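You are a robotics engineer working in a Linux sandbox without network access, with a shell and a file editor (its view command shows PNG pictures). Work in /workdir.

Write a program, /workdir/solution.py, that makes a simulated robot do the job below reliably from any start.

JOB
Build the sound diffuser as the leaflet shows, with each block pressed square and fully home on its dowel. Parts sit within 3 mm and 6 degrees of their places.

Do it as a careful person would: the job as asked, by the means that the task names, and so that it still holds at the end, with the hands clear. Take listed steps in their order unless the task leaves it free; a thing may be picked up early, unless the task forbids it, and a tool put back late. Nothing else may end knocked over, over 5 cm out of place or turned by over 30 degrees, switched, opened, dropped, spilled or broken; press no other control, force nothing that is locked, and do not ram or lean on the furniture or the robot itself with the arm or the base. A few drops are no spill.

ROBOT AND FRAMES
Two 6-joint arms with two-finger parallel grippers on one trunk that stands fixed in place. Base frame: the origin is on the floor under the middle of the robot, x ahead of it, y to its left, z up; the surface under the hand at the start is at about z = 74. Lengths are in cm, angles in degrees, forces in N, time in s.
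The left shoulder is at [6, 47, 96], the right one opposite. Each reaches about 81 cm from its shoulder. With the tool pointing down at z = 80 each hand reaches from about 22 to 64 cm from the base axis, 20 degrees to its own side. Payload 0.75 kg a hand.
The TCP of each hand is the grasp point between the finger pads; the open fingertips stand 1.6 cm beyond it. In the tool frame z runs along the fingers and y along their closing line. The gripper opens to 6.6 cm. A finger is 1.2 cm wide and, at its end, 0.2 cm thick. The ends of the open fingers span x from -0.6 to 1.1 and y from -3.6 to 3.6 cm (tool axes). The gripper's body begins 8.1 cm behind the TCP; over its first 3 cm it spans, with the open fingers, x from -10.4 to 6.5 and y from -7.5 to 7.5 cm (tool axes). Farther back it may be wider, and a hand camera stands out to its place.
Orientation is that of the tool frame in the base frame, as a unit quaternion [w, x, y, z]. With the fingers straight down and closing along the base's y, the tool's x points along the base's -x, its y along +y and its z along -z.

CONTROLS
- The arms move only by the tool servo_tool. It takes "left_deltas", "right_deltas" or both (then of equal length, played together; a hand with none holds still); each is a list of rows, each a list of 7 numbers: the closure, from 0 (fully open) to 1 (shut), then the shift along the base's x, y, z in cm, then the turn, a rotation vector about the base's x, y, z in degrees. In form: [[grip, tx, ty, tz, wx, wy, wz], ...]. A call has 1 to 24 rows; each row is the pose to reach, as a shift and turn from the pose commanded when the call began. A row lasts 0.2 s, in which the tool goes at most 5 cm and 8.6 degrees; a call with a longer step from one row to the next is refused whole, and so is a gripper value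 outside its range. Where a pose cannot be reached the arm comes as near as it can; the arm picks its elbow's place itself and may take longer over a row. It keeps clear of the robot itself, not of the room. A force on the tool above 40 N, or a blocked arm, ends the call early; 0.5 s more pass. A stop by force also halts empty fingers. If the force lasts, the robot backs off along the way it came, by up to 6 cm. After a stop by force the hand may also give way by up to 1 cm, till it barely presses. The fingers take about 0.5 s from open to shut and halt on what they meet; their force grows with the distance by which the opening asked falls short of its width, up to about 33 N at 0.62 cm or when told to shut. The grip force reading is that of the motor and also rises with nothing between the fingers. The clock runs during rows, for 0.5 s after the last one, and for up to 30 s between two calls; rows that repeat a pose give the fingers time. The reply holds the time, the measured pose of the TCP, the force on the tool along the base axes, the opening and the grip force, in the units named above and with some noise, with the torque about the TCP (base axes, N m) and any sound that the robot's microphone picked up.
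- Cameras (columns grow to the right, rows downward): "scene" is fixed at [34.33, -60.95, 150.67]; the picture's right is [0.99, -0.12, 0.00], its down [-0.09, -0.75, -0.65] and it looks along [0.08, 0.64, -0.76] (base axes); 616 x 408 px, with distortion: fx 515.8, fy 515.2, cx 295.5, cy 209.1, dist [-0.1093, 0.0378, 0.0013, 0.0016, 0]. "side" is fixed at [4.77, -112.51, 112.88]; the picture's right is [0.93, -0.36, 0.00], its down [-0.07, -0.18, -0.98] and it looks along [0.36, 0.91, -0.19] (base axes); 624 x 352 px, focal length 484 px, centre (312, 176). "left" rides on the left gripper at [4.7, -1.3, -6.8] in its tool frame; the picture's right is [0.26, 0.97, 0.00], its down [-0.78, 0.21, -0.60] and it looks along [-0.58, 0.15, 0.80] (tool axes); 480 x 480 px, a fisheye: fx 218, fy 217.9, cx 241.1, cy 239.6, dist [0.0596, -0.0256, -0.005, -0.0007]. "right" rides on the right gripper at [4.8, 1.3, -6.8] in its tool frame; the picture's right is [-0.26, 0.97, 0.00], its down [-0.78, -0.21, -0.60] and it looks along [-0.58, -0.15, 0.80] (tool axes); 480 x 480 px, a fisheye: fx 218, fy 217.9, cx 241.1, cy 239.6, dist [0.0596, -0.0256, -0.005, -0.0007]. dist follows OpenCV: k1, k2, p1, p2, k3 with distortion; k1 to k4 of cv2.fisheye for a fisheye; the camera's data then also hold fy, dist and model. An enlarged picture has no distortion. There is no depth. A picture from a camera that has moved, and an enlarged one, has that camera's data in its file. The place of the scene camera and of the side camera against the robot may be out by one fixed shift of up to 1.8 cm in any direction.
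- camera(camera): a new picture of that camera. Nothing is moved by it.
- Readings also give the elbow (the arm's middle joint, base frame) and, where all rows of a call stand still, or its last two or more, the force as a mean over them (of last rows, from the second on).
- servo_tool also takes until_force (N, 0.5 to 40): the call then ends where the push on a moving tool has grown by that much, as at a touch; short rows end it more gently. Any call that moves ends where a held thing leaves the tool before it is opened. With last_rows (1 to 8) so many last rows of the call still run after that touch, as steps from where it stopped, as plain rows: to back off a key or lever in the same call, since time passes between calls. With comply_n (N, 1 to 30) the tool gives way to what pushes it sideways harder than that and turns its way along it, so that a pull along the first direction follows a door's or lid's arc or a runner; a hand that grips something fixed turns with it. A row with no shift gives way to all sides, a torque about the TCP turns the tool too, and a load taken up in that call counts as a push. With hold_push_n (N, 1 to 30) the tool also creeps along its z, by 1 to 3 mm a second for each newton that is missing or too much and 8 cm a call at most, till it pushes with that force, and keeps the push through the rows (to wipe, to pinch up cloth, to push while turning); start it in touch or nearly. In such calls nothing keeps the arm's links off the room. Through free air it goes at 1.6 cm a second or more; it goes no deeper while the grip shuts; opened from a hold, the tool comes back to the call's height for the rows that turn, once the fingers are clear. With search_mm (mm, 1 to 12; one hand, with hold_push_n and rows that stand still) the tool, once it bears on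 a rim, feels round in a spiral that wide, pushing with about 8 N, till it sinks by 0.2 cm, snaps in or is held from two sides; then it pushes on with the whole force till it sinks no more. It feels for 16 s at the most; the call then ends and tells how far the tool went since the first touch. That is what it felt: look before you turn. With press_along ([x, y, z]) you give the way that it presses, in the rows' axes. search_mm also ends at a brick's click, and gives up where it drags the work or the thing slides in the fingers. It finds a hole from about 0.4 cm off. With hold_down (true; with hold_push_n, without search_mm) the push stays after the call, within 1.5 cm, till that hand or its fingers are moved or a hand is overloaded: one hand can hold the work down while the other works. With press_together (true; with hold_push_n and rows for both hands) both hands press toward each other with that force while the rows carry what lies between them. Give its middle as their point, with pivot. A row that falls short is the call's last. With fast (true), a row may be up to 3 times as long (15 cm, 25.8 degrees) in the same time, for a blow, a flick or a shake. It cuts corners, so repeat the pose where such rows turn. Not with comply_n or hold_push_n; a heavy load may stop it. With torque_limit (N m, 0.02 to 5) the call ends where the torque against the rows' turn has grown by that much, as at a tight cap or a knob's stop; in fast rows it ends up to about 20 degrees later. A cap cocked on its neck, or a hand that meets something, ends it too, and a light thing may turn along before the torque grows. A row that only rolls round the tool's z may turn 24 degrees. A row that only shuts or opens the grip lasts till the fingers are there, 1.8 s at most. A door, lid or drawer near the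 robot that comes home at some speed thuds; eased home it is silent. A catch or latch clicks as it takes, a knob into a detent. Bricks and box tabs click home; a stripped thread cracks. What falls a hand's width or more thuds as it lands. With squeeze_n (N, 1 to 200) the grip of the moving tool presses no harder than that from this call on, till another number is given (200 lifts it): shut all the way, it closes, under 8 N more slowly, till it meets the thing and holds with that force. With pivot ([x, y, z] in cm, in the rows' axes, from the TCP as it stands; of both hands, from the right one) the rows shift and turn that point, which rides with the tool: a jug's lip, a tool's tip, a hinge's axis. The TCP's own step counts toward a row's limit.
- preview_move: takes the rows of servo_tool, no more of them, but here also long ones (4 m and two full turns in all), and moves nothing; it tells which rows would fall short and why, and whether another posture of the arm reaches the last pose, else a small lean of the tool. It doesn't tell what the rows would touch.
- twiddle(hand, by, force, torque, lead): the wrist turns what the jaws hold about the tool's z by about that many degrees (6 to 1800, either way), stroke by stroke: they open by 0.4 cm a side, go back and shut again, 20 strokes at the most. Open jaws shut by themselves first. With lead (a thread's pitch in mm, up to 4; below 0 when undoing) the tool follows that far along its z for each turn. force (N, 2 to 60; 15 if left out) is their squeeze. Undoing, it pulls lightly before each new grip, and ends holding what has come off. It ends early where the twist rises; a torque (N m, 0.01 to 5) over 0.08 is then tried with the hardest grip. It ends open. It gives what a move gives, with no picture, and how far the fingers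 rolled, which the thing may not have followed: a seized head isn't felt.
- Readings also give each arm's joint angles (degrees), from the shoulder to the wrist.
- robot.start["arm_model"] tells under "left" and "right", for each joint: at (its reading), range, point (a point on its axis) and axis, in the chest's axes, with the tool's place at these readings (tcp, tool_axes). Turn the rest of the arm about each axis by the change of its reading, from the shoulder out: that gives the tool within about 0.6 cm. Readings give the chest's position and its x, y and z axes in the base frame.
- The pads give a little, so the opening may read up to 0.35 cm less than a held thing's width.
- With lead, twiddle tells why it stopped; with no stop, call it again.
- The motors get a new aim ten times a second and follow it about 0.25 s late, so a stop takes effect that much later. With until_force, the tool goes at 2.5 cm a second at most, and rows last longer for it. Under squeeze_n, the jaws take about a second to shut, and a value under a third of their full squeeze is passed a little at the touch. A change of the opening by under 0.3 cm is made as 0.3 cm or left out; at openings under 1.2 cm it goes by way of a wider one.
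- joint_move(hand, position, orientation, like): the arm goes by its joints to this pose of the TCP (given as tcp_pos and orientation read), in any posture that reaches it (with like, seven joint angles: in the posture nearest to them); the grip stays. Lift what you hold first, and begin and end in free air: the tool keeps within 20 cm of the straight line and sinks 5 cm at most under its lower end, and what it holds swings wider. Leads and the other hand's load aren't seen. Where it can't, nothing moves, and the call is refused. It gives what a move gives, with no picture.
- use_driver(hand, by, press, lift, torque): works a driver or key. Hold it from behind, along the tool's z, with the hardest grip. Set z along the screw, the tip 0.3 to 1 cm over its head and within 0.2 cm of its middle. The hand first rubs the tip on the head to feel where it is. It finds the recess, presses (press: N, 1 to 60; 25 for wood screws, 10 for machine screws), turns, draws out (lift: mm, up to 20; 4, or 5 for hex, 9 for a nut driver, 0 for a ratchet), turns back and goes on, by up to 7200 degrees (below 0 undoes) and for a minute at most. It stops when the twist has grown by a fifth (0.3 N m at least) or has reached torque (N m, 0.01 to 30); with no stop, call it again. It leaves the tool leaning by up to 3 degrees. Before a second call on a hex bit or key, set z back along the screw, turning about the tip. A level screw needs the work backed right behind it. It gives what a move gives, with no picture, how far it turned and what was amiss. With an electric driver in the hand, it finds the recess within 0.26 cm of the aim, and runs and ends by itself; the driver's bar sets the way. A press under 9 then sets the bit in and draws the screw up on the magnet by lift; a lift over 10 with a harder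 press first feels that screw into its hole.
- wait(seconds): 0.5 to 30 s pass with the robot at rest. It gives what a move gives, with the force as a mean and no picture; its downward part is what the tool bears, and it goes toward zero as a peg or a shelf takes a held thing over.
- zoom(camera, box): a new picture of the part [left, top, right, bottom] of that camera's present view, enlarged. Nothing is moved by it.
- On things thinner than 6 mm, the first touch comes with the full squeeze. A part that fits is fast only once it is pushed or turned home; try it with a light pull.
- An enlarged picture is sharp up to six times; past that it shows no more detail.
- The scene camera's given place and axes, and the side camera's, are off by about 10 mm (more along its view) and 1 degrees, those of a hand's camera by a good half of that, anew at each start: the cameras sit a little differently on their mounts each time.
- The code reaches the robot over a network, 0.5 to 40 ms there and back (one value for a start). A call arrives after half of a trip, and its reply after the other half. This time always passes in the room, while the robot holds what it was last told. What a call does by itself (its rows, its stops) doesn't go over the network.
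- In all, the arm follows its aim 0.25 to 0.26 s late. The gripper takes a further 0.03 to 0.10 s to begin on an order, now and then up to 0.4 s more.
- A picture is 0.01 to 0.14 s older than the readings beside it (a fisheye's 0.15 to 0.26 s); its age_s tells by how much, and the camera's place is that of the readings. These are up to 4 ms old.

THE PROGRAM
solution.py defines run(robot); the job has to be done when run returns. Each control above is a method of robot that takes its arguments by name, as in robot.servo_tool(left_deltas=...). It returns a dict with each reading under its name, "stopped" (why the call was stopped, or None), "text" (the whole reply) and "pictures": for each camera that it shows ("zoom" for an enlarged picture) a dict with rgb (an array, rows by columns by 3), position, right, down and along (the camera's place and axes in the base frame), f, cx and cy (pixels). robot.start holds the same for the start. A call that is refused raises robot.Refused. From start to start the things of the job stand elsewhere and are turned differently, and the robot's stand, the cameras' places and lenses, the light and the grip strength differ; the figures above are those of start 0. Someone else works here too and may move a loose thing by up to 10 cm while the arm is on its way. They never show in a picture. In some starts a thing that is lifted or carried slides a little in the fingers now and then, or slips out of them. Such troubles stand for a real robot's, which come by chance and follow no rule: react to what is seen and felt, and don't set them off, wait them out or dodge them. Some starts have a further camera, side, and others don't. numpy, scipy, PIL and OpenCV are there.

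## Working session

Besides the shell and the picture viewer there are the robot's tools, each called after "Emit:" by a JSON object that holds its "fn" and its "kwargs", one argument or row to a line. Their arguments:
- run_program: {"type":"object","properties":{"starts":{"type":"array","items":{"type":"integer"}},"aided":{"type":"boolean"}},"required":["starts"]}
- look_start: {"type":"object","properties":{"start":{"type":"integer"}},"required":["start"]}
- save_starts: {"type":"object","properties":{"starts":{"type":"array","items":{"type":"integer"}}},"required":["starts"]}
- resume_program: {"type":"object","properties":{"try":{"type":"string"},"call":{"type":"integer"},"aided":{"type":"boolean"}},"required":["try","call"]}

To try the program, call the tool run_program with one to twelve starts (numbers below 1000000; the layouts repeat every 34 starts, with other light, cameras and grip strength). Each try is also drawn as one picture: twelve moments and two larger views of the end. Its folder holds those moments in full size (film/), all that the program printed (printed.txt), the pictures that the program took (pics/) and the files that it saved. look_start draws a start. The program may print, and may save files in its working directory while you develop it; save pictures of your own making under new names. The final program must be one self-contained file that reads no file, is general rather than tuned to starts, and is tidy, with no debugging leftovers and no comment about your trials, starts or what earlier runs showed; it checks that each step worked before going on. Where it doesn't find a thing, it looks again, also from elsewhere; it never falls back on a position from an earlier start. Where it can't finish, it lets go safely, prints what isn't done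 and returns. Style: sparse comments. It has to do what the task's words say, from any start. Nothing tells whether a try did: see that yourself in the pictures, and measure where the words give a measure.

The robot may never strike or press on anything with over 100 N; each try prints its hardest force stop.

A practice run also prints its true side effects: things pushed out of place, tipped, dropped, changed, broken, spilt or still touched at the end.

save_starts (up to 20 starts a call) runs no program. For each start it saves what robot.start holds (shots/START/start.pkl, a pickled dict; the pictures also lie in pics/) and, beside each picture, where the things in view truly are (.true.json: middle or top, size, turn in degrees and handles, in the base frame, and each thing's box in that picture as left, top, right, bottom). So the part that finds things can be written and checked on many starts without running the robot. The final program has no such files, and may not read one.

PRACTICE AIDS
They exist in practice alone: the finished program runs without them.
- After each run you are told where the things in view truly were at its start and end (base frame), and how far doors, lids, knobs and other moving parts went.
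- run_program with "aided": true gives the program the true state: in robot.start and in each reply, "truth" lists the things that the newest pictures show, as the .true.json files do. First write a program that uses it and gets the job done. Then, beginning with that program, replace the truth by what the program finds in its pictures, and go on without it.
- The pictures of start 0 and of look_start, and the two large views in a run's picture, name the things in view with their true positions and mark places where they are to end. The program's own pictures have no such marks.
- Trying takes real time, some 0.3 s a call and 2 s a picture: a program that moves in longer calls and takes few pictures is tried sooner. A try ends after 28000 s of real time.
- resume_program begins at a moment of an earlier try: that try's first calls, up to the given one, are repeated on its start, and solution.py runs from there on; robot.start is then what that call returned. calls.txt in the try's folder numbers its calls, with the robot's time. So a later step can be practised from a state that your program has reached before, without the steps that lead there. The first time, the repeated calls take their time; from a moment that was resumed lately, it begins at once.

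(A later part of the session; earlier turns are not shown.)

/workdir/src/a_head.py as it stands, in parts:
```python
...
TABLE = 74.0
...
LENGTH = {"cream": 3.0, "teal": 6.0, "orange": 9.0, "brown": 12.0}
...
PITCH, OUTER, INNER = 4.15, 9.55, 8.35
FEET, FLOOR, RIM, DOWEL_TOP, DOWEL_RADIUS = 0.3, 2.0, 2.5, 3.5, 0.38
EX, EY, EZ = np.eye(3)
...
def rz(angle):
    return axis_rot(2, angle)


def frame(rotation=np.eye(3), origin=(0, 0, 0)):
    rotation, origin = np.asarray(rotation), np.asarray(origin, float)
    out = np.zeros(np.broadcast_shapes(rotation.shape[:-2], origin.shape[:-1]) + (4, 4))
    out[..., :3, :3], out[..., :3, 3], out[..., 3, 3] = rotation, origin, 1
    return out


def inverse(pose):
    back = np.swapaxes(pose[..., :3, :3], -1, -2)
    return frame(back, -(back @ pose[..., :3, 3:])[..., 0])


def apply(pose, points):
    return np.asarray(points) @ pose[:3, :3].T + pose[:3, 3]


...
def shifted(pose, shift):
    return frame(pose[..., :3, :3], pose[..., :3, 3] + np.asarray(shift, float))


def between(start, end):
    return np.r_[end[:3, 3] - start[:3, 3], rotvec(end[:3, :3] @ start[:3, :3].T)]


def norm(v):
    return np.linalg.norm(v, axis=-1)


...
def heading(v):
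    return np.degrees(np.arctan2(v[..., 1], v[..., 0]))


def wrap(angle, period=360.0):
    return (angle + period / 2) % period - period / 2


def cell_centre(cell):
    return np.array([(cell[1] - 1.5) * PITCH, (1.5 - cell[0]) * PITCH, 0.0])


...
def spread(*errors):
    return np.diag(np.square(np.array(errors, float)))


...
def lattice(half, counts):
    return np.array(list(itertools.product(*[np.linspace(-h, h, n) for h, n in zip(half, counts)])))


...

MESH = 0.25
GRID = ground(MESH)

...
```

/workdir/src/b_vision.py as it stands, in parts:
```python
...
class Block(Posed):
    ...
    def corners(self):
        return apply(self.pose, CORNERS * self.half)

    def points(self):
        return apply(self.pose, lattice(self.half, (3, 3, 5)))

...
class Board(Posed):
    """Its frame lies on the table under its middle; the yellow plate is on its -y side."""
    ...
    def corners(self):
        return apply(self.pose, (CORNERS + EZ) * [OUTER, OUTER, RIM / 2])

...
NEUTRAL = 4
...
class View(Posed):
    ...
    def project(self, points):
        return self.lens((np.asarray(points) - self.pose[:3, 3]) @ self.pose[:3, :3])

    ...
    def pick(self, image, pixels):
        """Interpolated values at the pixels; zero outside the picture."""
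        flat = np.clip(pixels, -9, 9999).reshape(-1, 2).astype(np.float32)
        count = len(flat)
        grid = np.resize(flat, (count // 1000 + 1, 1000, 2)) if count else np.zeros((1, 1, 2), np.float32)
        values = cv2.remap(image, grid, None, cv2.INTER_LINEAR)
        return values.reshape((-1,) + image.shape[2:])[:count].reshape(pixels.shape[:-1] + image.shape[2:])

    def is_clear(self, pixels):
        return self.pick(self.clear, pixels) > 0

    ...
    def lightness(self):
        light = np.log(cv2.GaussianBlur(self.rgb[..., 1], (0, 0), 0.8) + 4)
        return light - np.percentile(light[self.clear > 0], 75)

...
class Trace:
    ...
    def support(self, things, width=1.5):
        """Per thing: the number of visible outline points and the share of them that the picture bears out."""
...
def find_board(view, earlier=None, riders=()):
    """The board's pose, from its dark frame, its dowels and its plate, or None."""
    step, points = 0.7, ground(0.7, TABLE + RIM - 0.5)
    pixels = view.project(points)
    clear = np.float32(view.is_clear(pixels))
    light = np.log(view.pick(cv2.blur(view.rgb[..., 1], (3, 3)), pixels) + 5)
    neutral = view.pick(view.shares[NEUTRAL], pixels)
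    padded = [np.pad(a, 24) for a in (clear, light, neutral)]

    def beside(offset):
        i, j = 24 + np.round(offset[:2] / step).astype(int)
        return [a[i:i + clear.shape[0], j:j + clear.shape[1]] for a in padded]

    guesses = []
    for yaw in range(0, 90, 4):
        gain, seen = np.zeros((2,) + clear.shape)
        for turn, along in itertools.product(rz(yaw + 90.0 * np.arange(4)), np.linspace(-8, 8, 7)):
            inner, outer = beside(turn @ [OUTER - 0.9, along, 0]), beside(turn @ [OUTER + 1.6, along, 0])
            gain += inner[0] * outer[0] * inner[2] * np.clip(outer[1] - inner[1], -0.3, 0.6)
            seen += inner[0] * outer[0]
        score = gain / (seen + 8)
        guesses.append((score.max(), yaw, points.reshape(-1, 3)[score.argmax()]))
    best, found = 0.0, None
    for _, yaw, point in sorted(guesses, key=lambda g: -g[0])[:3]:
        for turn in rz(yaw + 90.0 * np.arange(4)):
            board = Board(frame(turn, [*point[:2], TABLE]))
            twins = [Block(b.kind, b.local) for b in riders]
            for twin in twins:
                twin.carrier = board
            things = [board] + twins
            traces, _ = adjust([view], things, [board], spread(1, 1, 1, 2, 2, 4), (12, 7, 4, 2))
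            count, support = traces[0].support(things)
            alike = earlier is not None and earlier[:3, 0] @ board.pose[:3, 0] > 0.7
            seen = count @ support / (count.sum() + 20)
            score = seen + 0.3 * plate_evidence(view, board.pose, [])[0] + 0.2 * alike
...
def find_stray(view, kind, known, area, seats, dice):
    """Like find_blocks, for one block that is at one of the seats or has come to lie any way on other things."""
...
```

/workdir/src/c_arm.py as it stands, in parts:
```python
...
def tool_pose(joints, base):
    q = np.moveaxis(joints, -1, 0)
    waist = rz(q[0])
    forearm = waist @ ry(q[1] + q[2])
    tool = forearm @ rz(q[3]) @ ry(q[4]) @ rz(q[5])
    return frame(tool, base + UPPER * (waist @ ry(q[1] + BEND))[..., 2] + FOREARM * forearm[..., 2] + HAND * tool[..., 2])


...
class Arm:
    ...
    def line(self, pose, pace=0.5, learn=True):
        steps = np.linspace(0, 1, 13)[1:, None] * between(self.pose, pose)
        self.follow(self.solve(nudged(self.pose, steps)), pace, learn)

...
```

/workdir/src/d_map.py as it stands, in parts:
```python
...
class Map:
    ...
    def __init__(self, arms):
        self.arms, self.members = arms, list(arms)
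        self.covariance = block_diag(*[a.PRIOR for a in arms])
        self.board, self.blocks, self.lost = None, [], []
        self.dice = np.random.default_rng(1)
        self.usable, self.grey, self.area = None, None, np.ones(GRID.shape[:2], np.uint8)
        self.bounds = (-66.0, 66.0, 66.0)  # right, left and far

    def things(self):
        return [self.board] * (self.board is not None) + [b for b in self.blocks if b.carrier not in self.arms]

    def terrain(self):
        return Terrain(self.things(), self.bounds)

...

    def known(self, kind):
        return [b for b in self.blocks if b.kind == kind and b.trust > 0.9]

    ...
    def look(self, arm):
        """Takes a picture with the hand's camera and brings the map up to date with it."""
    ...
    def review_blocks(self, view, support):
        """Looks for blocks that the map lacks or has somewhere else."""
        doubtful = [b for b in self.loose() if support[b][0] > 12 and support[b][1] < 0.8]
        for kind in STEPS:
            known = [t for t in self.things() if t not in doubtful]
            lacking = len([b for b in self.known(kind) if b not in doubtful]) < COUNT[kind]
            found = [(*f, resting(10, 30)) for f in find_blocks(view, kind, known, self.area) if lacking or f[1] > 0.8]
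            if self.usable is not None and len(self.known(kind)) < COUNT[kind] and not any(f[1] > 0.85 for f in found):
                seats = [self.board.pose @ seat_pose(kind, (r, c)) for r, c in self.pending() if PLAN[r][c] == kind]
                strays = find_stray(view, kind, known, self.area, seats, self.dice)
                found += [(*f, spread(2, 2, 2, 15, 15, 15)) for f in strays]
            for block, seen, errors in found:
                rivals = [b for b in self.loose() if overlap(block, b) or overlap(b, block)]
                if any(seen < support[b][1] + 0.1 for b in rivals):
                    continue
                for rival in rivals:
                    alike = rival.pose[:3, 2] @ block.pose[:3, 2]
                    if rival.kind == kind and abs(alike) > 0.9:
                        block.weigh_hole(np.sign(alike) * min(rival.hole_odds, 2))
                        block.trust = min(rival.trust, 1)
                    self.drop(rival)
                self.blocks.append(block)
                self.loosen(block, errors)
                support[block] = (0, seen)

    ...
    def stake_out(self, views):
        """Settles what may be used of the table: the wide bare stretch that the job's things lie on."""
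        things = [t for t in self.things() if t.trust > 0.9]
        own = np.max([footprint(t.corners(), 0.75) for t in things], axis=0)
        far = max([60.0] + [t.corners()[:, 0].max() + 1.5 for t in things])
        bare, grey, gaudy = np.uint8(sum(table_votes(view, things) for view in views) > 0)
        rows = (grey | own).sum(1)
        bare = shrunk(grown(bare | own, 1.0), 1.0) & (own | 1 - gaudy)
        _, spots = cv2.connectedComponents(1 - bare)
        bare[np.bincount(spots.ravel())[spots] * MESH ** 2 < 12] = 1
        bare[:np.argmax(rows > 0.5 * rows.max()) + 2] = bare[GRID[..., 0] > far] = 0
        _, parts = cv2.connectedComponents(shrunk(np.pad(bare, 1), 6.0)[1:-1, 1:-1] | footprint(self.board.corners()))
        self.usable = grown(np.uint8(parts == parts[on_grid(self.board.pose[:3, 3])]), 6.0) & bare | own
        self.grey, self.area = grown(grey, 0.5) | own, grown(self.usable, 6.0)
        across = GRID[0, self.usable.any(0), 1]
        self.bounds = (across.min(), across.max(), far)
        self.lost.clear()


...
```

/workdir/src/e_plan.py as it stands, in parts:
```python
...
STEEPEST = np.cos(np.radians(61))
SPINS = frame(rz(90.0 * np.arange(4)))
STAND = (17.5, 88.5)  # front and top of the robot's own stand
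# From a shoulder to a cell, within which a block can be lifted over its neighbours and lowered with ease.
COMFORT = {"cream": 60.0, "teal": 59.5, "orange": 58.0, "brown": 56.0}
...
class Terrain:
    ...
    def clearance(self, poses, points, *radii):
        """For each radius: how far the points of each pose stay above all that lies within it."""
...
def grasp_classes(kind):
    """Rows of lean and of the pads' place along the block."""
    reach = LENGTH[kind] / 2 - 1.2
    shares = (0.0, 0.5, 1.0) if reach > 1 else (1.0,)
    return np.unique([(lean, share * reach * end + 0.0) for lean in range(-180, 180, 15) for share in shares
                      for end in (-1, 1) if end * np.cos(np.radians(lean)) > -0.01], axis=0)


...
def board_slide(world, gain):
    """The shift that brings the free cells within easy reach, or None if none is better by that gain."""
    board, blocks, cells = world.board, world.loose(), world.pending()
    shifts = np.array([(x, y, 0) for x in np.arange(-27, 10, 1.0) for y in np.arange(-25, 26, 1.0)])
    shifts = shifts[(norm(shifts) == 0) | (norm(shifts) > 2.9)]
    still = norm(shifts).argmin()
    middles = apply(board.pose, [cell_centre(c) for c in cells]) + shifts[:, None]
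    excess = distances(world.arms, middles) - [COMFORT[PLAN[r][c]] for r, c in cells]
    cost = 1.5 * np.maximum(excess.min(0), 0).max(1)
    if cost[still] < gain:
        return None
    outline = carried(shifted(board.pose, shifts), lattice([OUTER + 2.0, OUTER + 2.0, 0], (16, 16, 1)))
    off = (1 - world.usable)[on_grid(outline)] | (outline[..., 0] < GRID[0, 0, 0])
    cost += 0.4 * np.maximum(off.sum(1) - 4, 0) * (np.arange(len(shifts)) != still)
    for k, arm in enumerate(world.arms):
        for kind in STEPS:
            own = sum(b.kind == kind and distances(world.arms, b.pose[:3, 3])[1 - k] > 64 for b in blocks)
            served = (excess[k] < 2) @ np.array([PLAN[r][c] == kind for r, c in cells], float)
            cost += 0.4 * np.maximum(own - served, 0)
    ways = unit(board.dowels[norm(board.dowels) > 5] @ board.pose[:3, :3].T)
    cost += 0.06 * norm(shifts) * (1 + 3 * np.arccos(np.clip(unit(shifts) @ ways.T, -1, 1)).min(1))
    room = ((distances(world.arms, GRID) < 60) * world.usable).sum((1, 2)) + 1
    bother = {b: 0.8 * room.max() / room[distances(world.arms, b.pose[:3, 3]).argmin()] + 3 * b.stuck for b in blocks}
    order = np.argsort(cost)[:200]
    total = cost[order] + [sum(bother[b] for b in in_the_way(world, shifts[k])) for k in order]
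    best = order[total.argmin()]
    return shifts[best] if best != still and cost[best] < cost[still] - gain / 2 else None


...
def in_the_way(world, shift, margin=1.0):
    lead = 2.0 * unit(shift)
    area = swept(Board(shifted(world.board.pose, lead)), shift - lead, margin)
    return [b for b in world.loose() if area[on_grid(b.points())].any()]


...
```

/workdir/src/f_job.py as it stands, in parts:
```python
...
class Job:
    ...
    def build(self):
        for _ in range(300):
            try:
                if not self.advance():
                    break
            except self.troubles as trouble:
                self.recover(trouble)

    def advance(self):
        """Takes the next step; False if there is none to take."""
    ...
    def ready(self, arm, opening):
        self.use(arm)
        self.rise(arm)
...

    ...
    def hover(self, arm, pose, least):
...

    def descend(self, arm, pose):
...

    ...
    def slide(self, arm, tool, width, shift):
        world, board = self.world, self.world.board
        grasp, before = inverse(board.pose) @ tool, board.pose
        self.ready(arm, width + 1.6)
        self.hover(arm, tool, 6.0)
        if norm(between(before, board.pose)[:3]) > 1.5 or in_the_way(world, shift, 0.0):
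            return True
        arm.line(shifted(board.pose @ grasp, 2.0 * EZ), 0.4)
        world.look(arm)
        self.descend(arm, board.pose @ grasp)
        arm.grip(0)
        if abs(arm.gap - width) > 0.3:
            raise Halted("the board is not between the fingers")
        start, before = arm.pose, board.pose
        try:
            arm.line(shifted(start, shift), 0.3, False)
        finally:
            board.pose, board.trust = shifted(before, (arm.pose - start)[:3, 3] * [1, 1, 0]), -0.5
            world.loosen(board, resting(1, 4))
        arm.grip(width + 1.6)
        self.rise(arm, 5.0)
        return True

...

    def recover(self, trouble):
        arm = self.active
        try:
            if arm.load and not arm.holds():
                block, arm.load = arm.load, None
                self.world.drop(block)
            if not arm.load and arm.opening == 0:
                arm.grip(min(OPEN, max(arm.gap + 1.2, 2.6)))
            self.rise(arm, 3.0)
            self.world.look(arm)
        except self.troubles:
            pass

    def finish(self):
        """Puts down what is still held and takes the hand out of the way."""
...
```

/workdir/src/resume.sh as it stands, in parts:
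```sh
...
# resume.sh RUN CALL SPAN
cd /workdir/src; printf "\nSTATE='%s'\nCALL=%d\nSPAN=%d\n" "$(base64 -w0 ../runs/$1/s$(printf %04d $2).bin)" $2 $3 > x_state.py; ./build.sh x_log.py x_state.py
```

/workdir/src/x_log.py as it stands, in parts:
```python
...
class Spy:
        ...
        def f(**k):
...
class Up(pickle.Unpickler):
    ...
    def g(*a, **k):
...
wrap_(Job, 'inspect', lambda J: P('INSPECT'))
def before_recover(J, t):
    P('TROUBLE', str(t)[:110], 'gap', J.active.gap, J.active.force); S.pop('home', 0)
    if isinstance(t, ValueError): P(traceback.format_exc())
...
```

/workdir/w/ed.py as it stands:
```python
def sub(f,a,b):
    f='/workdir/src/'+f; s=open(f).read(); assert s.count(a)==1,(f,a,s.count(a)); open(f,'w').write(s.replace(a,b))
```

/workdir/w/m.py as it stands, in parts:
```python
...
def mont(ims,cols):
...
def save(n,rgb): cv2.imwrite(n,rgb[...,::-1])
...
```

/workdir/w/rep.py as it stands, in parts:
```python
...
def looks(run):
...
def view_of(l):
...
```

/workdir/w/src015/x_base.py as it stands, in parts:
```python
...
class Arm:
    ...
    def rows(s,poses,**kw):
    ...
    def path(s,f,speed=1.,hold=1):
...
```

View /workdir/w/a.png

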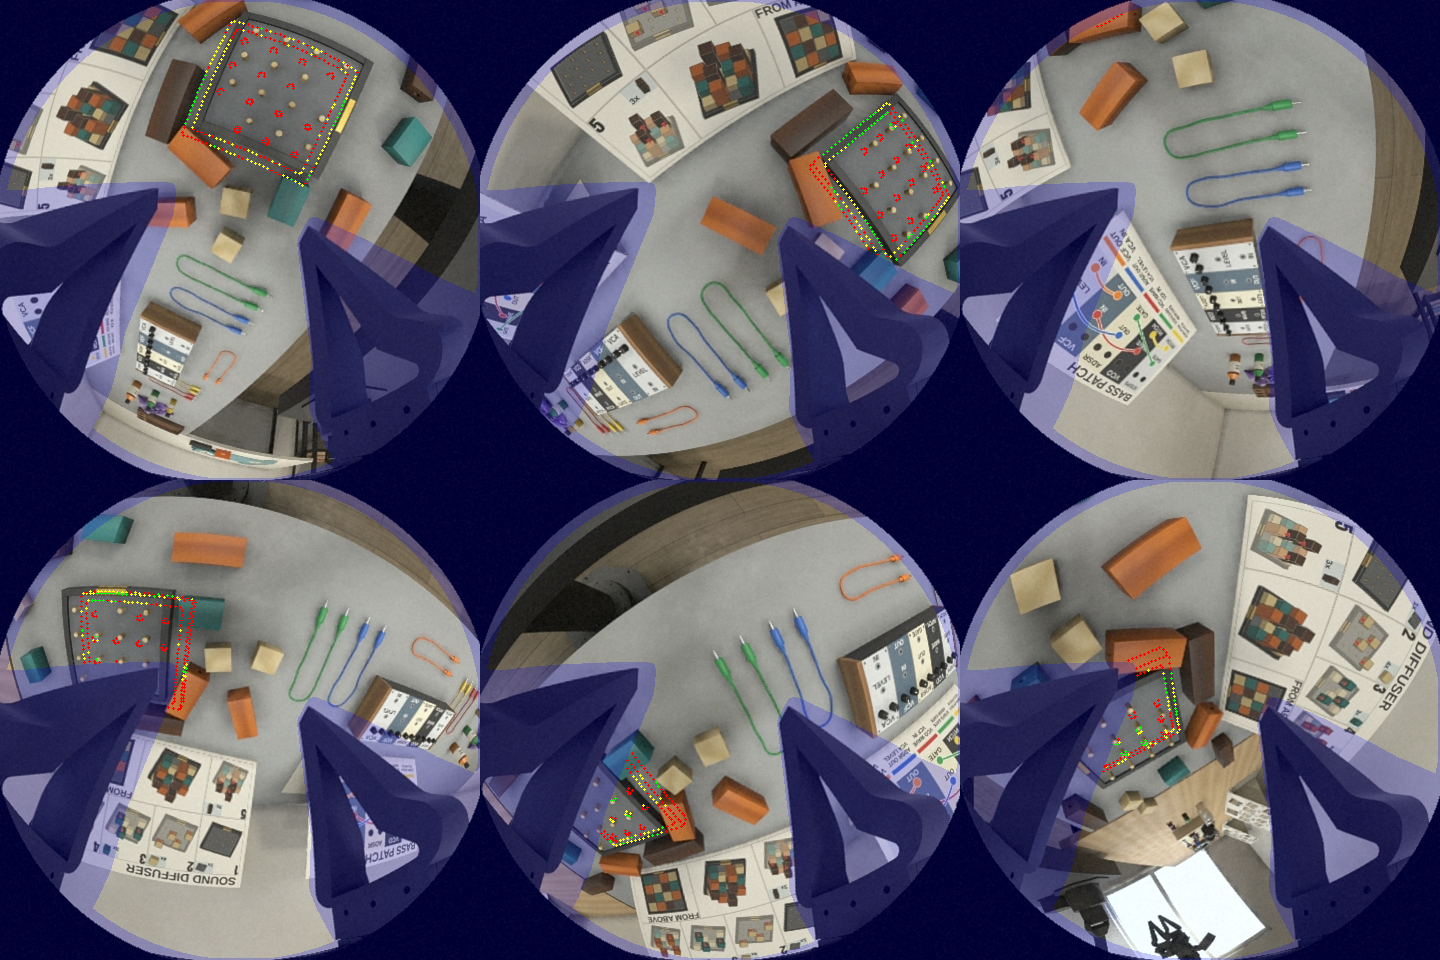

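```bash
cd /workdir/w; python - <<'E'
from ed import sub
sub('b_vision.py','''            gain += inner[0] * outer[0] * inner[2] * np.clip(outer[1] - inner[1], -0.3, 0.6)
            seen += inner[0] * outer[0]
        score = gain / (seen + 8)
        guesses.append((score.max(), yaw, points.reshape(-1, 3)[score.argmax()]))
    best, found = 0.0, None
    for _, yaw, point in sorted(guesses, key=lambda g: -g[0])[:3]:
        for turn in rz(yaw + 90.0 * np.arange(4)):
            board = Board(frame(turn, [*point[:2], TABLE]))
''','''            contrast = np.maximum(np.clip(outer[1] - inner[1], -0.3, 0.6), 0.5 - outer[2])
            gain += inner[0] * outer[0] * inner[2] * np.clip(-2 * inner[1], 0, 1) * contrast
            seen += inner[0] * outer[0]
        score = gain / (seen + 8)
        guesses.append((score.max(), frame(rz(yaw), [*points.reshape(-1, 3)[score.argmax(), :2], TABLE])))
    best, found = 0.0, None
    for guess in [g for _, g in sorted(guesses, key=lambda g: -g[0])[:3]] + [earlier] * (earlier is not None):
        for pose in guess @ SPINS:
            board = Board(pose)
''')
sub('b_vision.py','''    light = np.log(view.pick(cv2.blur(view.rgb[..., 1], (3, 3)), pixels) + 5)
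''','''    light = view.pick(view.lightness(), pixels)
''')
sub('e_plan.py','''SPINS = frame(rz(90.0 * np.arange(4)))
''','')
sub('a_head.py','''MESH = 0.25
''','''SPINS = frame(rz(90.0 * np.arange(4)))
MESH = 0.25
''')
E
sed -n 228,246p ../src/b_vision.py
cat > t2.py <<'E'
from rep import *
import dev
tot=0;ok=0;bad=0
for run in sorted(glob.glob('/workdir/runs/02[01]_start*')):
    run=os.path.basename(run); L=looks(run); o=''
    for n in range(1,15):
        l=L[n]; v=view_of(l); B=Board(L[14]['board'])
        sg=1 if l['side']=='right' else -1
        # uncalibrated pose
        true=v.pose
        a=tool_pose(l['joints'],np.array([6,-47*sg,96.])); m=inverse(tool_pose(l['joints']+l['error'][:6],np.array([6,-47*sg,96.])+l['error'][6:9]))@l['pose']
        vis=v.is_clear(v.project(apply(B.pose,lattice([OUTER,OUTER,0],(7,7,1))+RIM*EZ))).mean()
        v.pose=a@m
        r=dev.find_board(v,None)
        good=r is not None and norm((inverse(v.pose)@r)[:3,3]-(inverse(true)@B.pose)[:3,3])<3
        o+=' %d%s'%(vis*9.9,'+' if good else '-' if r is None else 'X')
    print(run,o,flush=True)
E
OMP_NUM_THREADS=1 python t2.py
```

```text
    def cover(self, mask, corners, value, margin=0):
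        outline = self.hull(corners)
        cv2.fillConvexPoly(mask, outline, value)
        if margin:
            cv2.polylines(mask, [outline], True, value, 2 * margin)

    def chroma(self):
        if self.hue is None:
            smooth = np.log(cv2.GaussianBlur(self.rgb, (0, 0), 0.8) + 4)
            self.hue = smooth[..., ::2] - smooth[..., 1:2]
        return self.hue

    def lightness(self):
        light = np.log(cv2.GaussianBlur(self.rgb[..., 1], (0, 0), 0.8) + 4)
        return light - np.percentile(light[self.clear > 0], 75)

    def classify(self, grey):
        """Each pixel's shares of the colour classes, given the hue of the grey table."""
020_start1  9+ 7+ 5+ 7+ 9+ 7+ 8+ 6+ 7+ 0- 4- 4+ 9+ 9+
020_start15  9+ 7+ 0- 9+ 0- 3+ 8- 8+ 5+ 2- 9+ 3+ 1- 6+
020_start26  9+ 9- 0- 6+ 5+ 4- 9+ 9+ 9- 0- 6+ 5+ 5+ 9+
020_start4  9- 9+ 0- 4+ 3- 7+ 9+ 9+ 7+ 3+ 7+ 8+ 4+ 8+
021_start2  9+ 6+ 5- 8+ 8+ 5- 7+ 6+ 7+ 0- 9- 1- 6+ 9+
021_start3  9+ 8+ 0- 5+ 5+ 4+ 8+ 9- 9- 0- 6- 5- 5- 9+
021_start35  8+ 7+ 5+ 7+ 9+ 6+ 8+ 6+ 7+ 0- 5- 3+ 8+ 9+
021_start5  9+ 8+ 1- 5+ 6+ 4+ 9+ 9+ 9+ 0- 5+ 6+ 6+ 9+
021_start6  9+ 9+ 0- 6+ 6+ 5+ 9+ 9+ 9- 0- 7+ 4- 5+ 9+
021_start7  9+ 8+ 0- 6+ 5+ 4+ 8+ 9+ 9+ 0- 7+ 4+ 4+ 9+
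```

```bash
cd /workdir/w; cat > t1.py <<'E'
from rep import *
import dev
ims=[]
for run,n in (('021_start3',8),('020_start4',1),('020_start26',2),('021_start6',9),('021_start2',11),('020_start15',7)):
    L=looks(run); l=L[n]; v=view_of(l); B=Board(L[14]['board']); a0=dev.adjust
    def adj(views,things,movers,cov,sch,*k):
        p=things[0].pose; r=a0(views,things,movers,cov,sch,*k); c,s=r[0][0].support(things)
        if abs(wrap(heading(p[:3,0])-heading(B.pose[:3,0])))<45:
            print('  ',p[:3,3],heading(p[:3,0]).round(),'->',between(p,things[0].pose),c,s)
        return r
    dev.adjust=adj
    print(run,n,B.pose[:3,3],heading(B.pose[:3,0]))
    r=dev.find_board(v,B.pose); dev.adjust=a0; print('   found',r is not None)
    ims.append(np.uint8(np.dstack([v.shares[NEUTRAL],v.shares[3],np.clip(-v.lightness()/2,0,1)])*255*v.clear[...,None]))
save('a.png',mont(ims,3))
E
OMP_NUM_THREADS=1 python t1.py
```

```text
021_start3 8 [49.03 -0.83 74.  ] -89.9072481842033
   [ 48.5 -20.5  74. ] -90.0 -> [ 0.1  -0.56  0.48  0.84  0.39  1.7 ] [75] [0.5]
   [ 49.2 -21.2  74. ] -86.0 -> [-0.52  0.07  0.41  0.7  -0.37 -1.73] [75] [0.5]
   [ 47.8 -21.2  74. ] -92.0 -> [-0.11 -0.08  0.27  0.5   0.45  3.64] [75] [0.46]
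   [49.03 -0.83 74.  ] -90.0 -> [-1.26 -0.52  0.98 -2.58  1.02 -0.07] [205] [0.34]
   found False
020_start4 1 [49.47  7.71 74.  ] -90.08610820150066
   [49.9  8.2 74. ] -82.0 -> [-0.34 -0.03  0.24  2.28 -0.01 -6.4 ] [177] [0.63]
   [49.9  8.2 74. ] -86.0 -> [-0.32 -0.01  0.2   2.46 -0.42 -2.55] [177] [0.64]
   [50.6  8.2 74. ] -90.0 -> [-1.01 -0.    0.16  2.32 -0.58  1.38] [177] [0.63]
   [49.47  7.71 74.  ] -90.0 -> [ 0.12  0.51  0.13  2.73 -0.89  1.35] [177] [0.64]
   found False
020_start26 2 [48.95 -1.58 74.  ] -90.18061445927653
   [49.2 -1.6 74. ] -96.0 -> [-0.34 -0.09  0.39 -1.1   0.21  5.94] [170] [0.93]
   [49.2 -1.6 74. ] -86.0 -> [-0.33 -0.12  0.42 -1.21  0.12 -4.  ] [170] [0.93]
   [49.2 -1.6 74. ] -92.0 -> [-0.34 -0.09  0.39 -1.11  0.18  1.96] [170] [0.93]
   [48.95 -1.58 74.  ] -90.0 -> [-0.1  -0.11  0.37 -1.08  0.17  0.14] [170] [0.93]
   found True
021_start6 9 [49.3  -1.15 74.01] -89.72339712721194
   [49.9 -0.9 74. ] -92.0 -> [-0.46 -0.13  0.11  0.12 -0.31  2.12] [190] [0.95]
   [49.9 -0.9 74. ] -86.0 -> [-0.46 -0.13  0.11  0.14 -0.32 -3.85] [190] [0.95]
   [49.2 -0.9 74. ] -82.0 -> [ 0.24 -0.13  0.11  0.14 -0.32 -7.85] [190] [0.95]
   [49.3  -1.15 74.01] -90.0 -> [ 0.13  0.11  0.1   0.12 -0.3  -0.14] [190] [0.95]
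   found True
021_start2 11 [ 48.64 -11.21  74.  ] -89.92064917467245
   [ 48.5 -10.7  74. ] -86.0 -> [ 0.14 -0.48 -0.04 -0.29  0.09 -4.01] [174] [0.87]
   [54.1 57.2 74. ] -90.0 -> [ 0.76  0.14 -0.81 -2.79 -0.4  -0.91] [90] [0.51]
   [ 48.5 -11.4  74. ] -92.0 -> [ 0.14  0.21 -0.06 -0.33  0.13  1.97] [174] [0.87]
   [ 48.64 -11.21  74.  ] -90.0 -> [ 0.    0.01 -0.06 -0.32  0.12 -0.1 ] [174] [0.87]
   found True
020_start15 7 [40.16  7.73 74.  ] 173.29073027391823
   [40.8  6.8 74. ] 174.0 -> [ 0.01 -0.51  0.73  3.17 -1.64 -1.54] [228] [0.65]
   [40.8  6.8 74. ] 170.0 -> [ 0.01 -0.51  0.72  3.18 -1.71  2.43] [228] [0.65]
   [40.8  6.8 74. ] 166.0 -> [ 0.08  0.27  0.28 -0.14 -0.27  6.24] [224] [0.65]
   [40.16  7.73 74.  ] 173.0 -> [ 0.65 -0.51  0.17 -1.04  0.1  -0.28] [219] [0.88]
   found True
```

View /workdir/w/a.png

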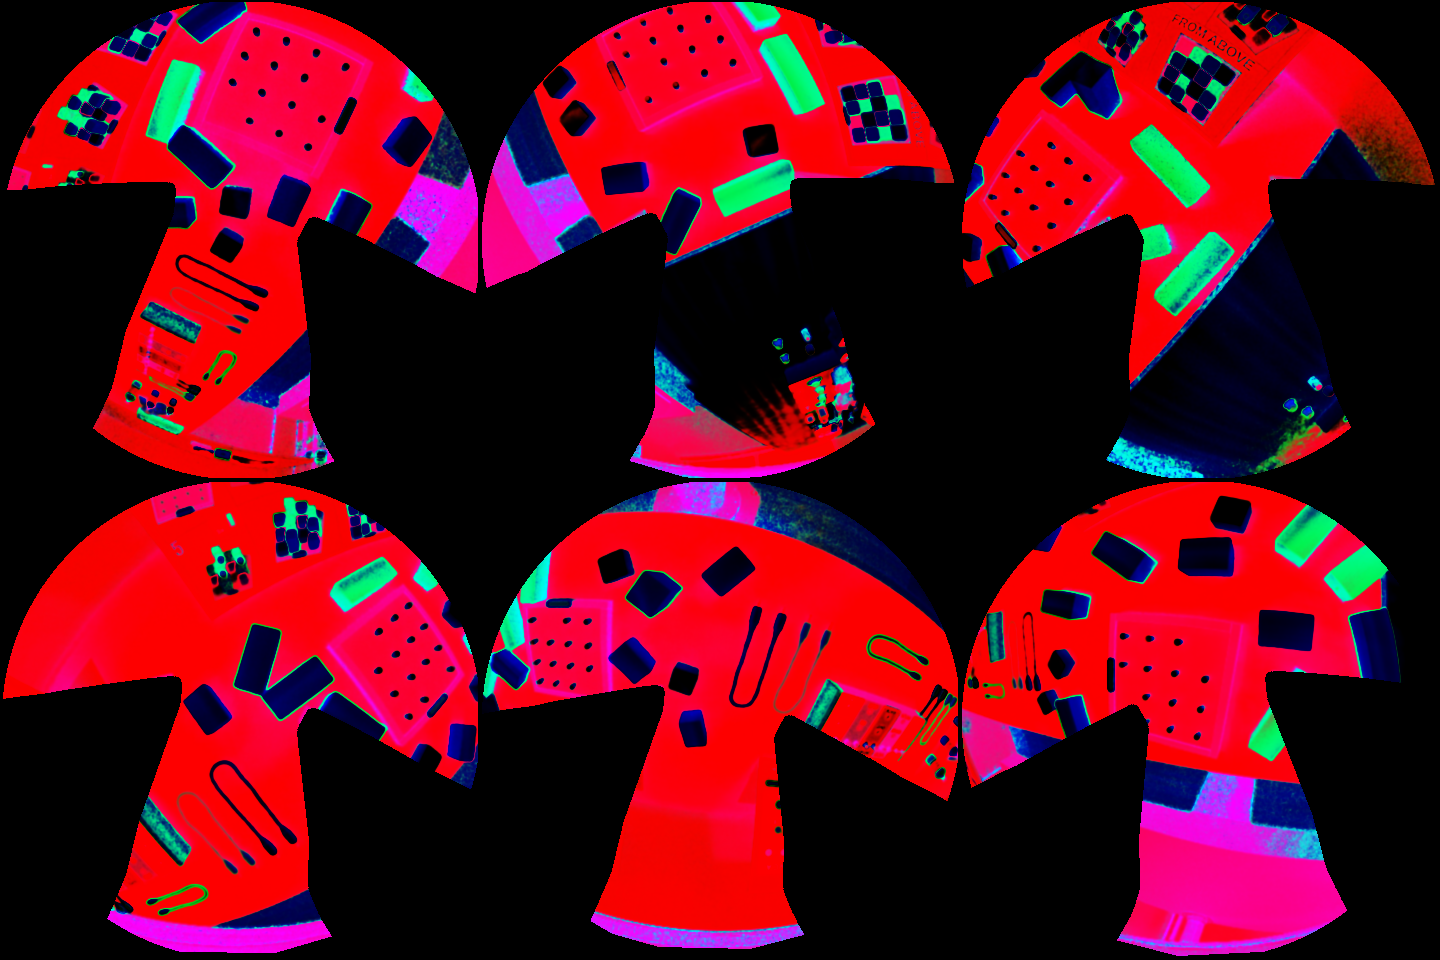

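```bash
cd /workdir/w; python - <<'E'
from ed import sub
sub('b_vision.py','''    padded = [np.pad(a, 24) for a in (clear, light, neutral)]
''','''    dots = cv2.dilate(view.pick(view.shares[0] * view.clear, view.project(points + EZ)), np.ones((3, 3)))
    padded = [np.pad(a, 24) for a in (clear, light, neutral, dots * (cv2.blur(neutral, (7, 7)) > 0.6))]
''')
sub('b_vision.py','''        score = gain / (seen + 8)
''','''        score = gain / (seen + 8) + sum(beside(rz(yaw) @ cell_centre(c))[3] for c in np.ndindex(4, 4)) / 32
''')
E
OMP_NUM_THREADS=1 python t2.py
```

```text
020_start1  9+ 7+ 5+ 7+ 9+ 7+ 8+ 6+ 7+ 0- 4+ 4+ 9+ 9+
020_start15  9+ 7+ 0- 9+ 0- 3+ 8+ 8+ 5+ 2- 9+ 3+ 1- 6+
020_start26  9+ 9+ 0- 6+ 5+ 4- 9+ 9+ 9+ 0- 6+ 5+ 5+ 9+
020_start4  9+ 9+ 0- 4+ 3- 7+ 9+ 9+ 7+ 3+ 7+ 8+ 4+ 8+
021_start2  9+ 6+ 5+ 8+ 8+ 5+ 7+ 6+ 7+ 0- 9+ 1- 6+ 9+
021_start3  9+ 8+ 0- 5+ 5+ 4+ 8+ 9+ 9+ 0- 6X 5- 5- 9+
021_start35  8+ 7+ 5+ 7+ 9+ 6+ 8+ 6+ 7+ 0- 5+ 3+ 8+ 9+
021_start5  9+ 8+ 1- 5+ 6+ 4+ 9+ 9+ 9+ 0- 5+ 6+ 6+ 9+
021_start6  9+ 9+ 0- 6+ 6+ 5+ 9+ 9+ 9+ 0- 7+ 4- 5- 9+
021_start7  9+ 8+ 0- 6+ 5+ 4+ 8+ 9+ 9+ 0- 7+ 4+ 4+ 9+
```

```bash
cd /workdir/w; python - <<'E'
from ed import sub
sub('f_job.py','''        self.ready(arm, width + 1.6)
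        self.hover(arm, tool, 6.0)
        if norm(between(before, board.pose)[:3]) > 1.5 or in_the_way(world, shift, 0.0):
            return True
        arm.line(shifted(board.pose @ grasp, 2.0 * EZ), 0.4)
        world.look(arm)
        self.descend(arm, board.pose @ grasp)
''','''
        def changed():
            return board.trust < 0.9 or norm(between(before, board.pose)[:3]) > 1.5 or in_the_way(world, shift, 0.0)

        self.ready(arm, width + 1.6)
        self.hover(arm, tool, 6.0)
        if changed():
            return True
        arm.line(shifted(board.pose @ grasp, 2.0 * EZ), 0.4)
        world.look(arm)
        if changed():
            return True
        self.descend(arm, board.pose @ grasp)
''')
sub('e_plan.py','''    cost = 1.5 * np.maximum(excess.min(0), 0).max(1)
''','''    overhang = world.edge - board.corners()[:, 0].min() - shifts[:, 0]
    cost = 1.5 * np.maximum(excess.min(0), 0).max(1) + 3 * np.maximum(overhang, 0)
''')
sub('d_map.py','''        bare[:np.argmax(rows > 0.5 * rows.max()) + 2] = bare[GRID[..., 0] > far] = 0
''','''        self.edge = GRID[np.argmax(rows > 0.5 * rows.max()), 0, 0]
        bare[(GRID[..., 0] < self.edge + 0.4) | (GRID[..., 0] > far)] = 0
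''')
sub('d_map.py','''        self.usable, self.grey, self.area = None, None, np.ones(GRID.shape[:2], np.uint8)
''','''        self.usable, self.grey, self.edge, self.area = None, None, None, np.ones(GRID.shape[:2], np.uint8)
''')
sub('e_plan.py','''    reach = LENGTH[kind] / 2 - 1.2
''','''    reach = max(LENGTH[kind] / 2 - 1.2, 0.55)
''')
sub('d_map.py','''                strays = find_stray(view, kind, known, self.area, seats, self.dice)
                found += [(*f, spread(2, 2, 2, 15, 15, 15)) for f in strays]
''','''                strays = find_stray(view, kind, known, self.area, seats, self.dice)
                found += [(*f, spread(2, 2, 2, 15, 15, 15)) for f in strays if self.borne(f[0])]
''')
sub('d_map.py','''    def known(self, kind):
''','''    def borne(self, block):
        return self.terrain().clearance(np.eye(4)[None], block.points(), 1.0) < 0.7

    def known(self, kind):
''')
sub('f_job.py','''            except self.troubles as trouble:
                self.recover(trouble)

    def advance''','''            except self.troubles:
                self.recover()

    def advance''')
sub('f_job.py','''            except self.troubles as trouble:
                self.recover(trouble)
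''','''            except self.troubles:
                self.recover()
''')
sub('f_job.py','def recover(self, trouble):','def recover(self):')
sub('x_log.py','''def before_recover(J, t):
''','''def before_recover(J):
    import sys; t = sys.exc_info()[1]
''')
E
cd ../src; ./build.sh x_log.py; cd ../w; sed -n 1,200p mock.py | head -120; for s in 10 11; do OMP_NUM_THREADS=1 python mock.py $s & done; wait
```

```text
from dev import *
from lay import top
class R:
    class Refused(Exception): pass
def run_layout(s,verbose=False,dist=0):
    r=R(); r.start=load(s%34); T=from_truth(truth(s%34)); TT=truth(s%34); log=[]; stats=dict(t=0,minc=9); rng=np.random.default_rng(s)
    J=Job(r); W=J.world; W.dice=np.random.default_rng(s); J.troubles=()
    plug=[t for t in TT if t['name']=='green plug'][0]['centre']; x,y=GRID[...,0],GRID[...,1]
    def survey():
        W.board,W.blocks=T[0],T[1:]
        for t in T: t.trust=2.5; t.hole_odds=5
        own=np.max([footprint(t.corners(),.75) for t in T],0); far=max([60.0]+[t.corners()[:,0].max()+1.5 for t in T])
        W.usable=np.uint8((x>plug[0]-12.6)&(y<plug[1]-1.5)&(y>plug[1]-90)&(x<far)&(np.hypot(x-42,y+26)<36)|(x>plug[0]-12.6)&(y<plug[1]-1.5)&(y>-30)&(x<far))|own
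        W.grey=np.uint8(y>plug[1]-62.5)|own; a=GRID[0,W.usable.any(0),1]; W.bounds=(a.min(),a.max(),far); return True
    J.survey=survey
    class V:
        @property
        def support(s): return {t:(50,1.) for t in W.things()}
    def look(a):
        if W.board: W.board.trust=2.5
        return V()
    W.look=look
    for a in J.arms:
        def follow(path,pace=1,learn=True,a=a):
            if ((path<LOW-.5)|(path>HIGH+.5)).any(): log.append('LIMIT %s'%np.flatnonzero(((path<LOW-.5)|(path>HIGH+.5)).any(0)))
            if len(path)>20 and W.board:
                c=W.terrain().clearance(a.forward(path),hand_points(a),.5).min()
                if c<.7: log.append('CLOSE %.1f'%c)
            P=a.forward(np.vstack([a.joints,path])); tr=Rotation.from_matrix(P[1:,:3,:3]@P[:-1,:3,:3].transpose(0,2,1)).magnitude()
            stats['t']+=1.3+.23*np.maximum(norm(np.diff(P[:,:3,3],axis=0))/3.6,np.degrees(tr)/6.5).sum()/pace
            a.joints=np.clip(path[-1],LOW,HIGH)
        def grip(o,a=a): a.gap=o if o else .76 if a.opening<3 else 3.9; a.opening=o; stats['t']+=1.4
        def press(p,pt,f,sway=0,a=a,**k): a.joints=a.solve(p); stats['t']+=1.5; a.force=np.array([0,0,f+8.])
        a.follow=follow; a.grip=grip; a.anchor=lambda:0; a.press=press
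    f0,p0,s0,d0,u0,b0,se0=J.fetch,J.place,J.seat,J.slide,J.unblock,J.bring_in,J.search
    tilt=lambda t:'%.0f'%np.degrees(np.arccos(np.clip(-t[2,2],-1,1)))
    frames=[top(T,2.5,str(s))]
    def fetch(plan,b):
        if dist and rng.random()<.07:
            for k in range(30):
                p=nudged(b.pose,[*(rng.uniform(3,10)*rz(rng.uniform(0,360))[:2,0]),0,0,0,rng.uniform(-40,40)]); tw=Block(b.kind,p); fp=footprint(tw.corners(),.5)
                if (W.usable>=fp).all() and not any((footprint(t.corners())&fp).any() for t in W.things() if t is not b):
                    b.pose=p; log.append('|MOVED%s(%d,%d)'%(b.kind[:2],*p[:2,3])); return True
        c,a,g,o=plan.pickup(b); log.append('|%s%s%s(%d,%d)c%.1f t%s%s'%('' if plan.cells else 'park ',a.side[0].upper(),b.kind[:2],*b.pose[:2,3],c,tilt(b.pose@g),' X' if o>6 else '')); r=f0(plan,b)
        if dist and a.load:
            k=6 if rng.random()<.1 else 1; b.local=nudged(b.local,rng.normal(size=6)*k*[.08,0,.08,0,.8,0])
        return r
    def place(a,p,g): log.append('GAP'*(g>0)+'>%s(%d,%d)t%s'%('up' if p[2,2]>.9 else 'ly',*p[:2,3],tilt(p@inverse(a.load.local)))); return p0(a,p,g)
    def seat(a,h,c): log.append('>S%d%d t%s'%(*c,tilt(h@inverse(a.load.local)))); return s0(a,h,c)
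    def slide(a,t,w,sh): log.append('|SLIDE %s %s'%(a.side[0],sh[:2])); d0(a,t,w,sh); frames.append(top(W.things(),2.5,'')); return True
    def unblock(*k): log.append('|UNBLOCK'); return u0(*k)
    def bring(*k):
        r=b0(*k)
        if r: log.append('BROUGHT')
        return r
    def search(b=()):
        se0(b)
        if b: log.append('|SEARCH'); stats['minc']-=1
        return stats['minc']>6
    n0=J.nudge
    def nudge(b,c):
        p=b.pose; r=n0(b,c); b.trust=2.5; log.append('|NUDGE%s(%d,%d) %s'%(b.kind[:2],*p[:2,3],r and between(p,b.pose)[[0,1,5]].round())); return r
    J.nudge=nudge
    J.fetch,J.place,J.seat,J.slide,J.unblock,J.search,J.bring_in=fetch,place,seat,slide,unblock,search,bring
    t0=time.time(); J.build(); txt=' '.join(log)
    print(s,'left',len(W.pending()),*['%s %d'%(n,txt.count(k)) for n,k in (('mv','>'),('park','park'),('X',' X'),('unb','UNB'),('br','BROU'),('nudge','NUDGE'),('lim','LIMIT'),('close','CLOSE')) if k in txt],'unsure'*len(J.unsure),'sim %.0f cpu %.0f'%(stats['t'],time.time()-t0),*[l[7:] for l in log if 'SLIDE' in l],flush=True)
    if verbose or W.pending(): print('  ',txt if verbose else txt[-400:])
    frames.append(top(W.things(),2.5,'end')); return frames
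if __name__=='__main__':
    v='-v' in sys.argv
    for s in [int(x) for x in sys.argv[1:] if x[0]!='-']: fr=run_layout(s,v,'-d' in sys.argv); save(f'm{s}.png',mont(fr[:2]+fr[-1:],3))Traceback (most recent call last):
  File "/workdir/w/mock.py", line 71, in <module>
    for s in [int(x) for x in sys.argv[1:] if x[0]!='-']: fr=run_layout(s,v,'-d' in sys.argv); save(f'm{s}.png',mont(fr[:2]+fr[-1:],3))
                                                             ~~~~~~~~~~^^^^^^^^^^^^^^^^^^^^^^
  File "/workdir/w/mock.py", line 65, in run_layout
    t0=time.time(); J.build(); txt=' '.join(log)
                    ~~~~~~~^^
  File "/workdir/src/f_job.py", line 23, in build
    if not self.advance():
           ~~~~~~~~~~~~^^
  File "/workdir/src/f_job.py", line 49, in advance
    if self.put_aside(world.strays(), swept(world.board, 0, 3.0)) or self.make_room(4.0):
                                                                     ~~~~~~~~~~~~~~^^^^^
  File "/workdir/src/f_job.py", line 163, in make_room
    shift = board_slide(world, gain)
  File "/workdir/src/e_plan.py", line 243, in board_slide
    overhang = world.edge - board.corners()[:, 0].min() - shifts[:, 0]
               ~~~~~~~~~~~^~~~~~~~~~~~~~~~~~~~~~~~~~~~~
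TypeError: unsupported operand type(s) for -: 'NoneType' and 'float'
Traceback (most recent call last):
  File "/workdir/w/mock.py", line 71, in <module>
    for s in [int(x) for x in sys.argv[1:] if x[0]!='-']: fr=run_layout(s,v,'-d' in sys.argv); save(f'm{s}.png',mont(fr[:2]+fr[-1:],3))
                                                             ~~~~~~~~~~^^^^^^^^^^^^^^^^^^^^^^
  File "/workdir/w/mock.py", line 65, in run_layout
    t0=time.time(); J.build(); txt=' '.join(log)
                    ~~~~~~~^^
  File "/workdir/src/f_job.py", line 23, in build
    if not self.advance():
           ~~~~~~~~~~~~^^
  File "/workdir/src/f_job.py", line 49, in advance
    if self.put_aside(world.strays(), swept(world.board, 0, 3.0)) or self.make_room(4.0):
                                                                     ~~~~~~~~~~~~~~^^^^^
  File "/workdir/src/f_job.py", line 163, in make_room
    shift = board_slide(world, gain)
  File "/workdir/src/e_plan.py", line 243, in board_slide
    overhang = world.edge - board.corners()[:, 0].min() - shifts[:, 0]
               ~~~~~~~~~~~^~~~~~~~~~~~~~~~~~~~~~~~~~~~~
TypeError: unsupported operand type(s) for -: 'NoneType' and 'float'
```

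```bash
cd /workdir/w; sed -i 's/W.bounds=(a.min(),a.max(),far); return True/W.bounds=(a.min(),a.max(),far); W.edge=plug[0]-13.1; return True/' mock.py; (OMP_NUM_THREADS=1 python mock.py 10 12 14 &  OMP_NUM_THREADS=1 python mock.py 11 13 16; wait)
```

```text
10 left 0 mv 28 park 3  sim 1104 cpu 35 r [-13.   0.]
11 left 0 mv 27 park 3 X 2  sim 1078 cpu 47 r [-12.  -7.]
12 left 0 mv 27 park 3 X 2  sim 1079 cpu 48 r [-13.   5.]
13 left 0 mv 32 park 4 X 1  sim 1211 cpu 38 r [-16.   0.]
14 left 0 mv 31 park 6 X 1  sim 1177 cpu 38 r [-15.  -5.]
16 left 0 mv 29 park 2 X 2  sim 1121 cpu 52 l [-12.   2.]
```

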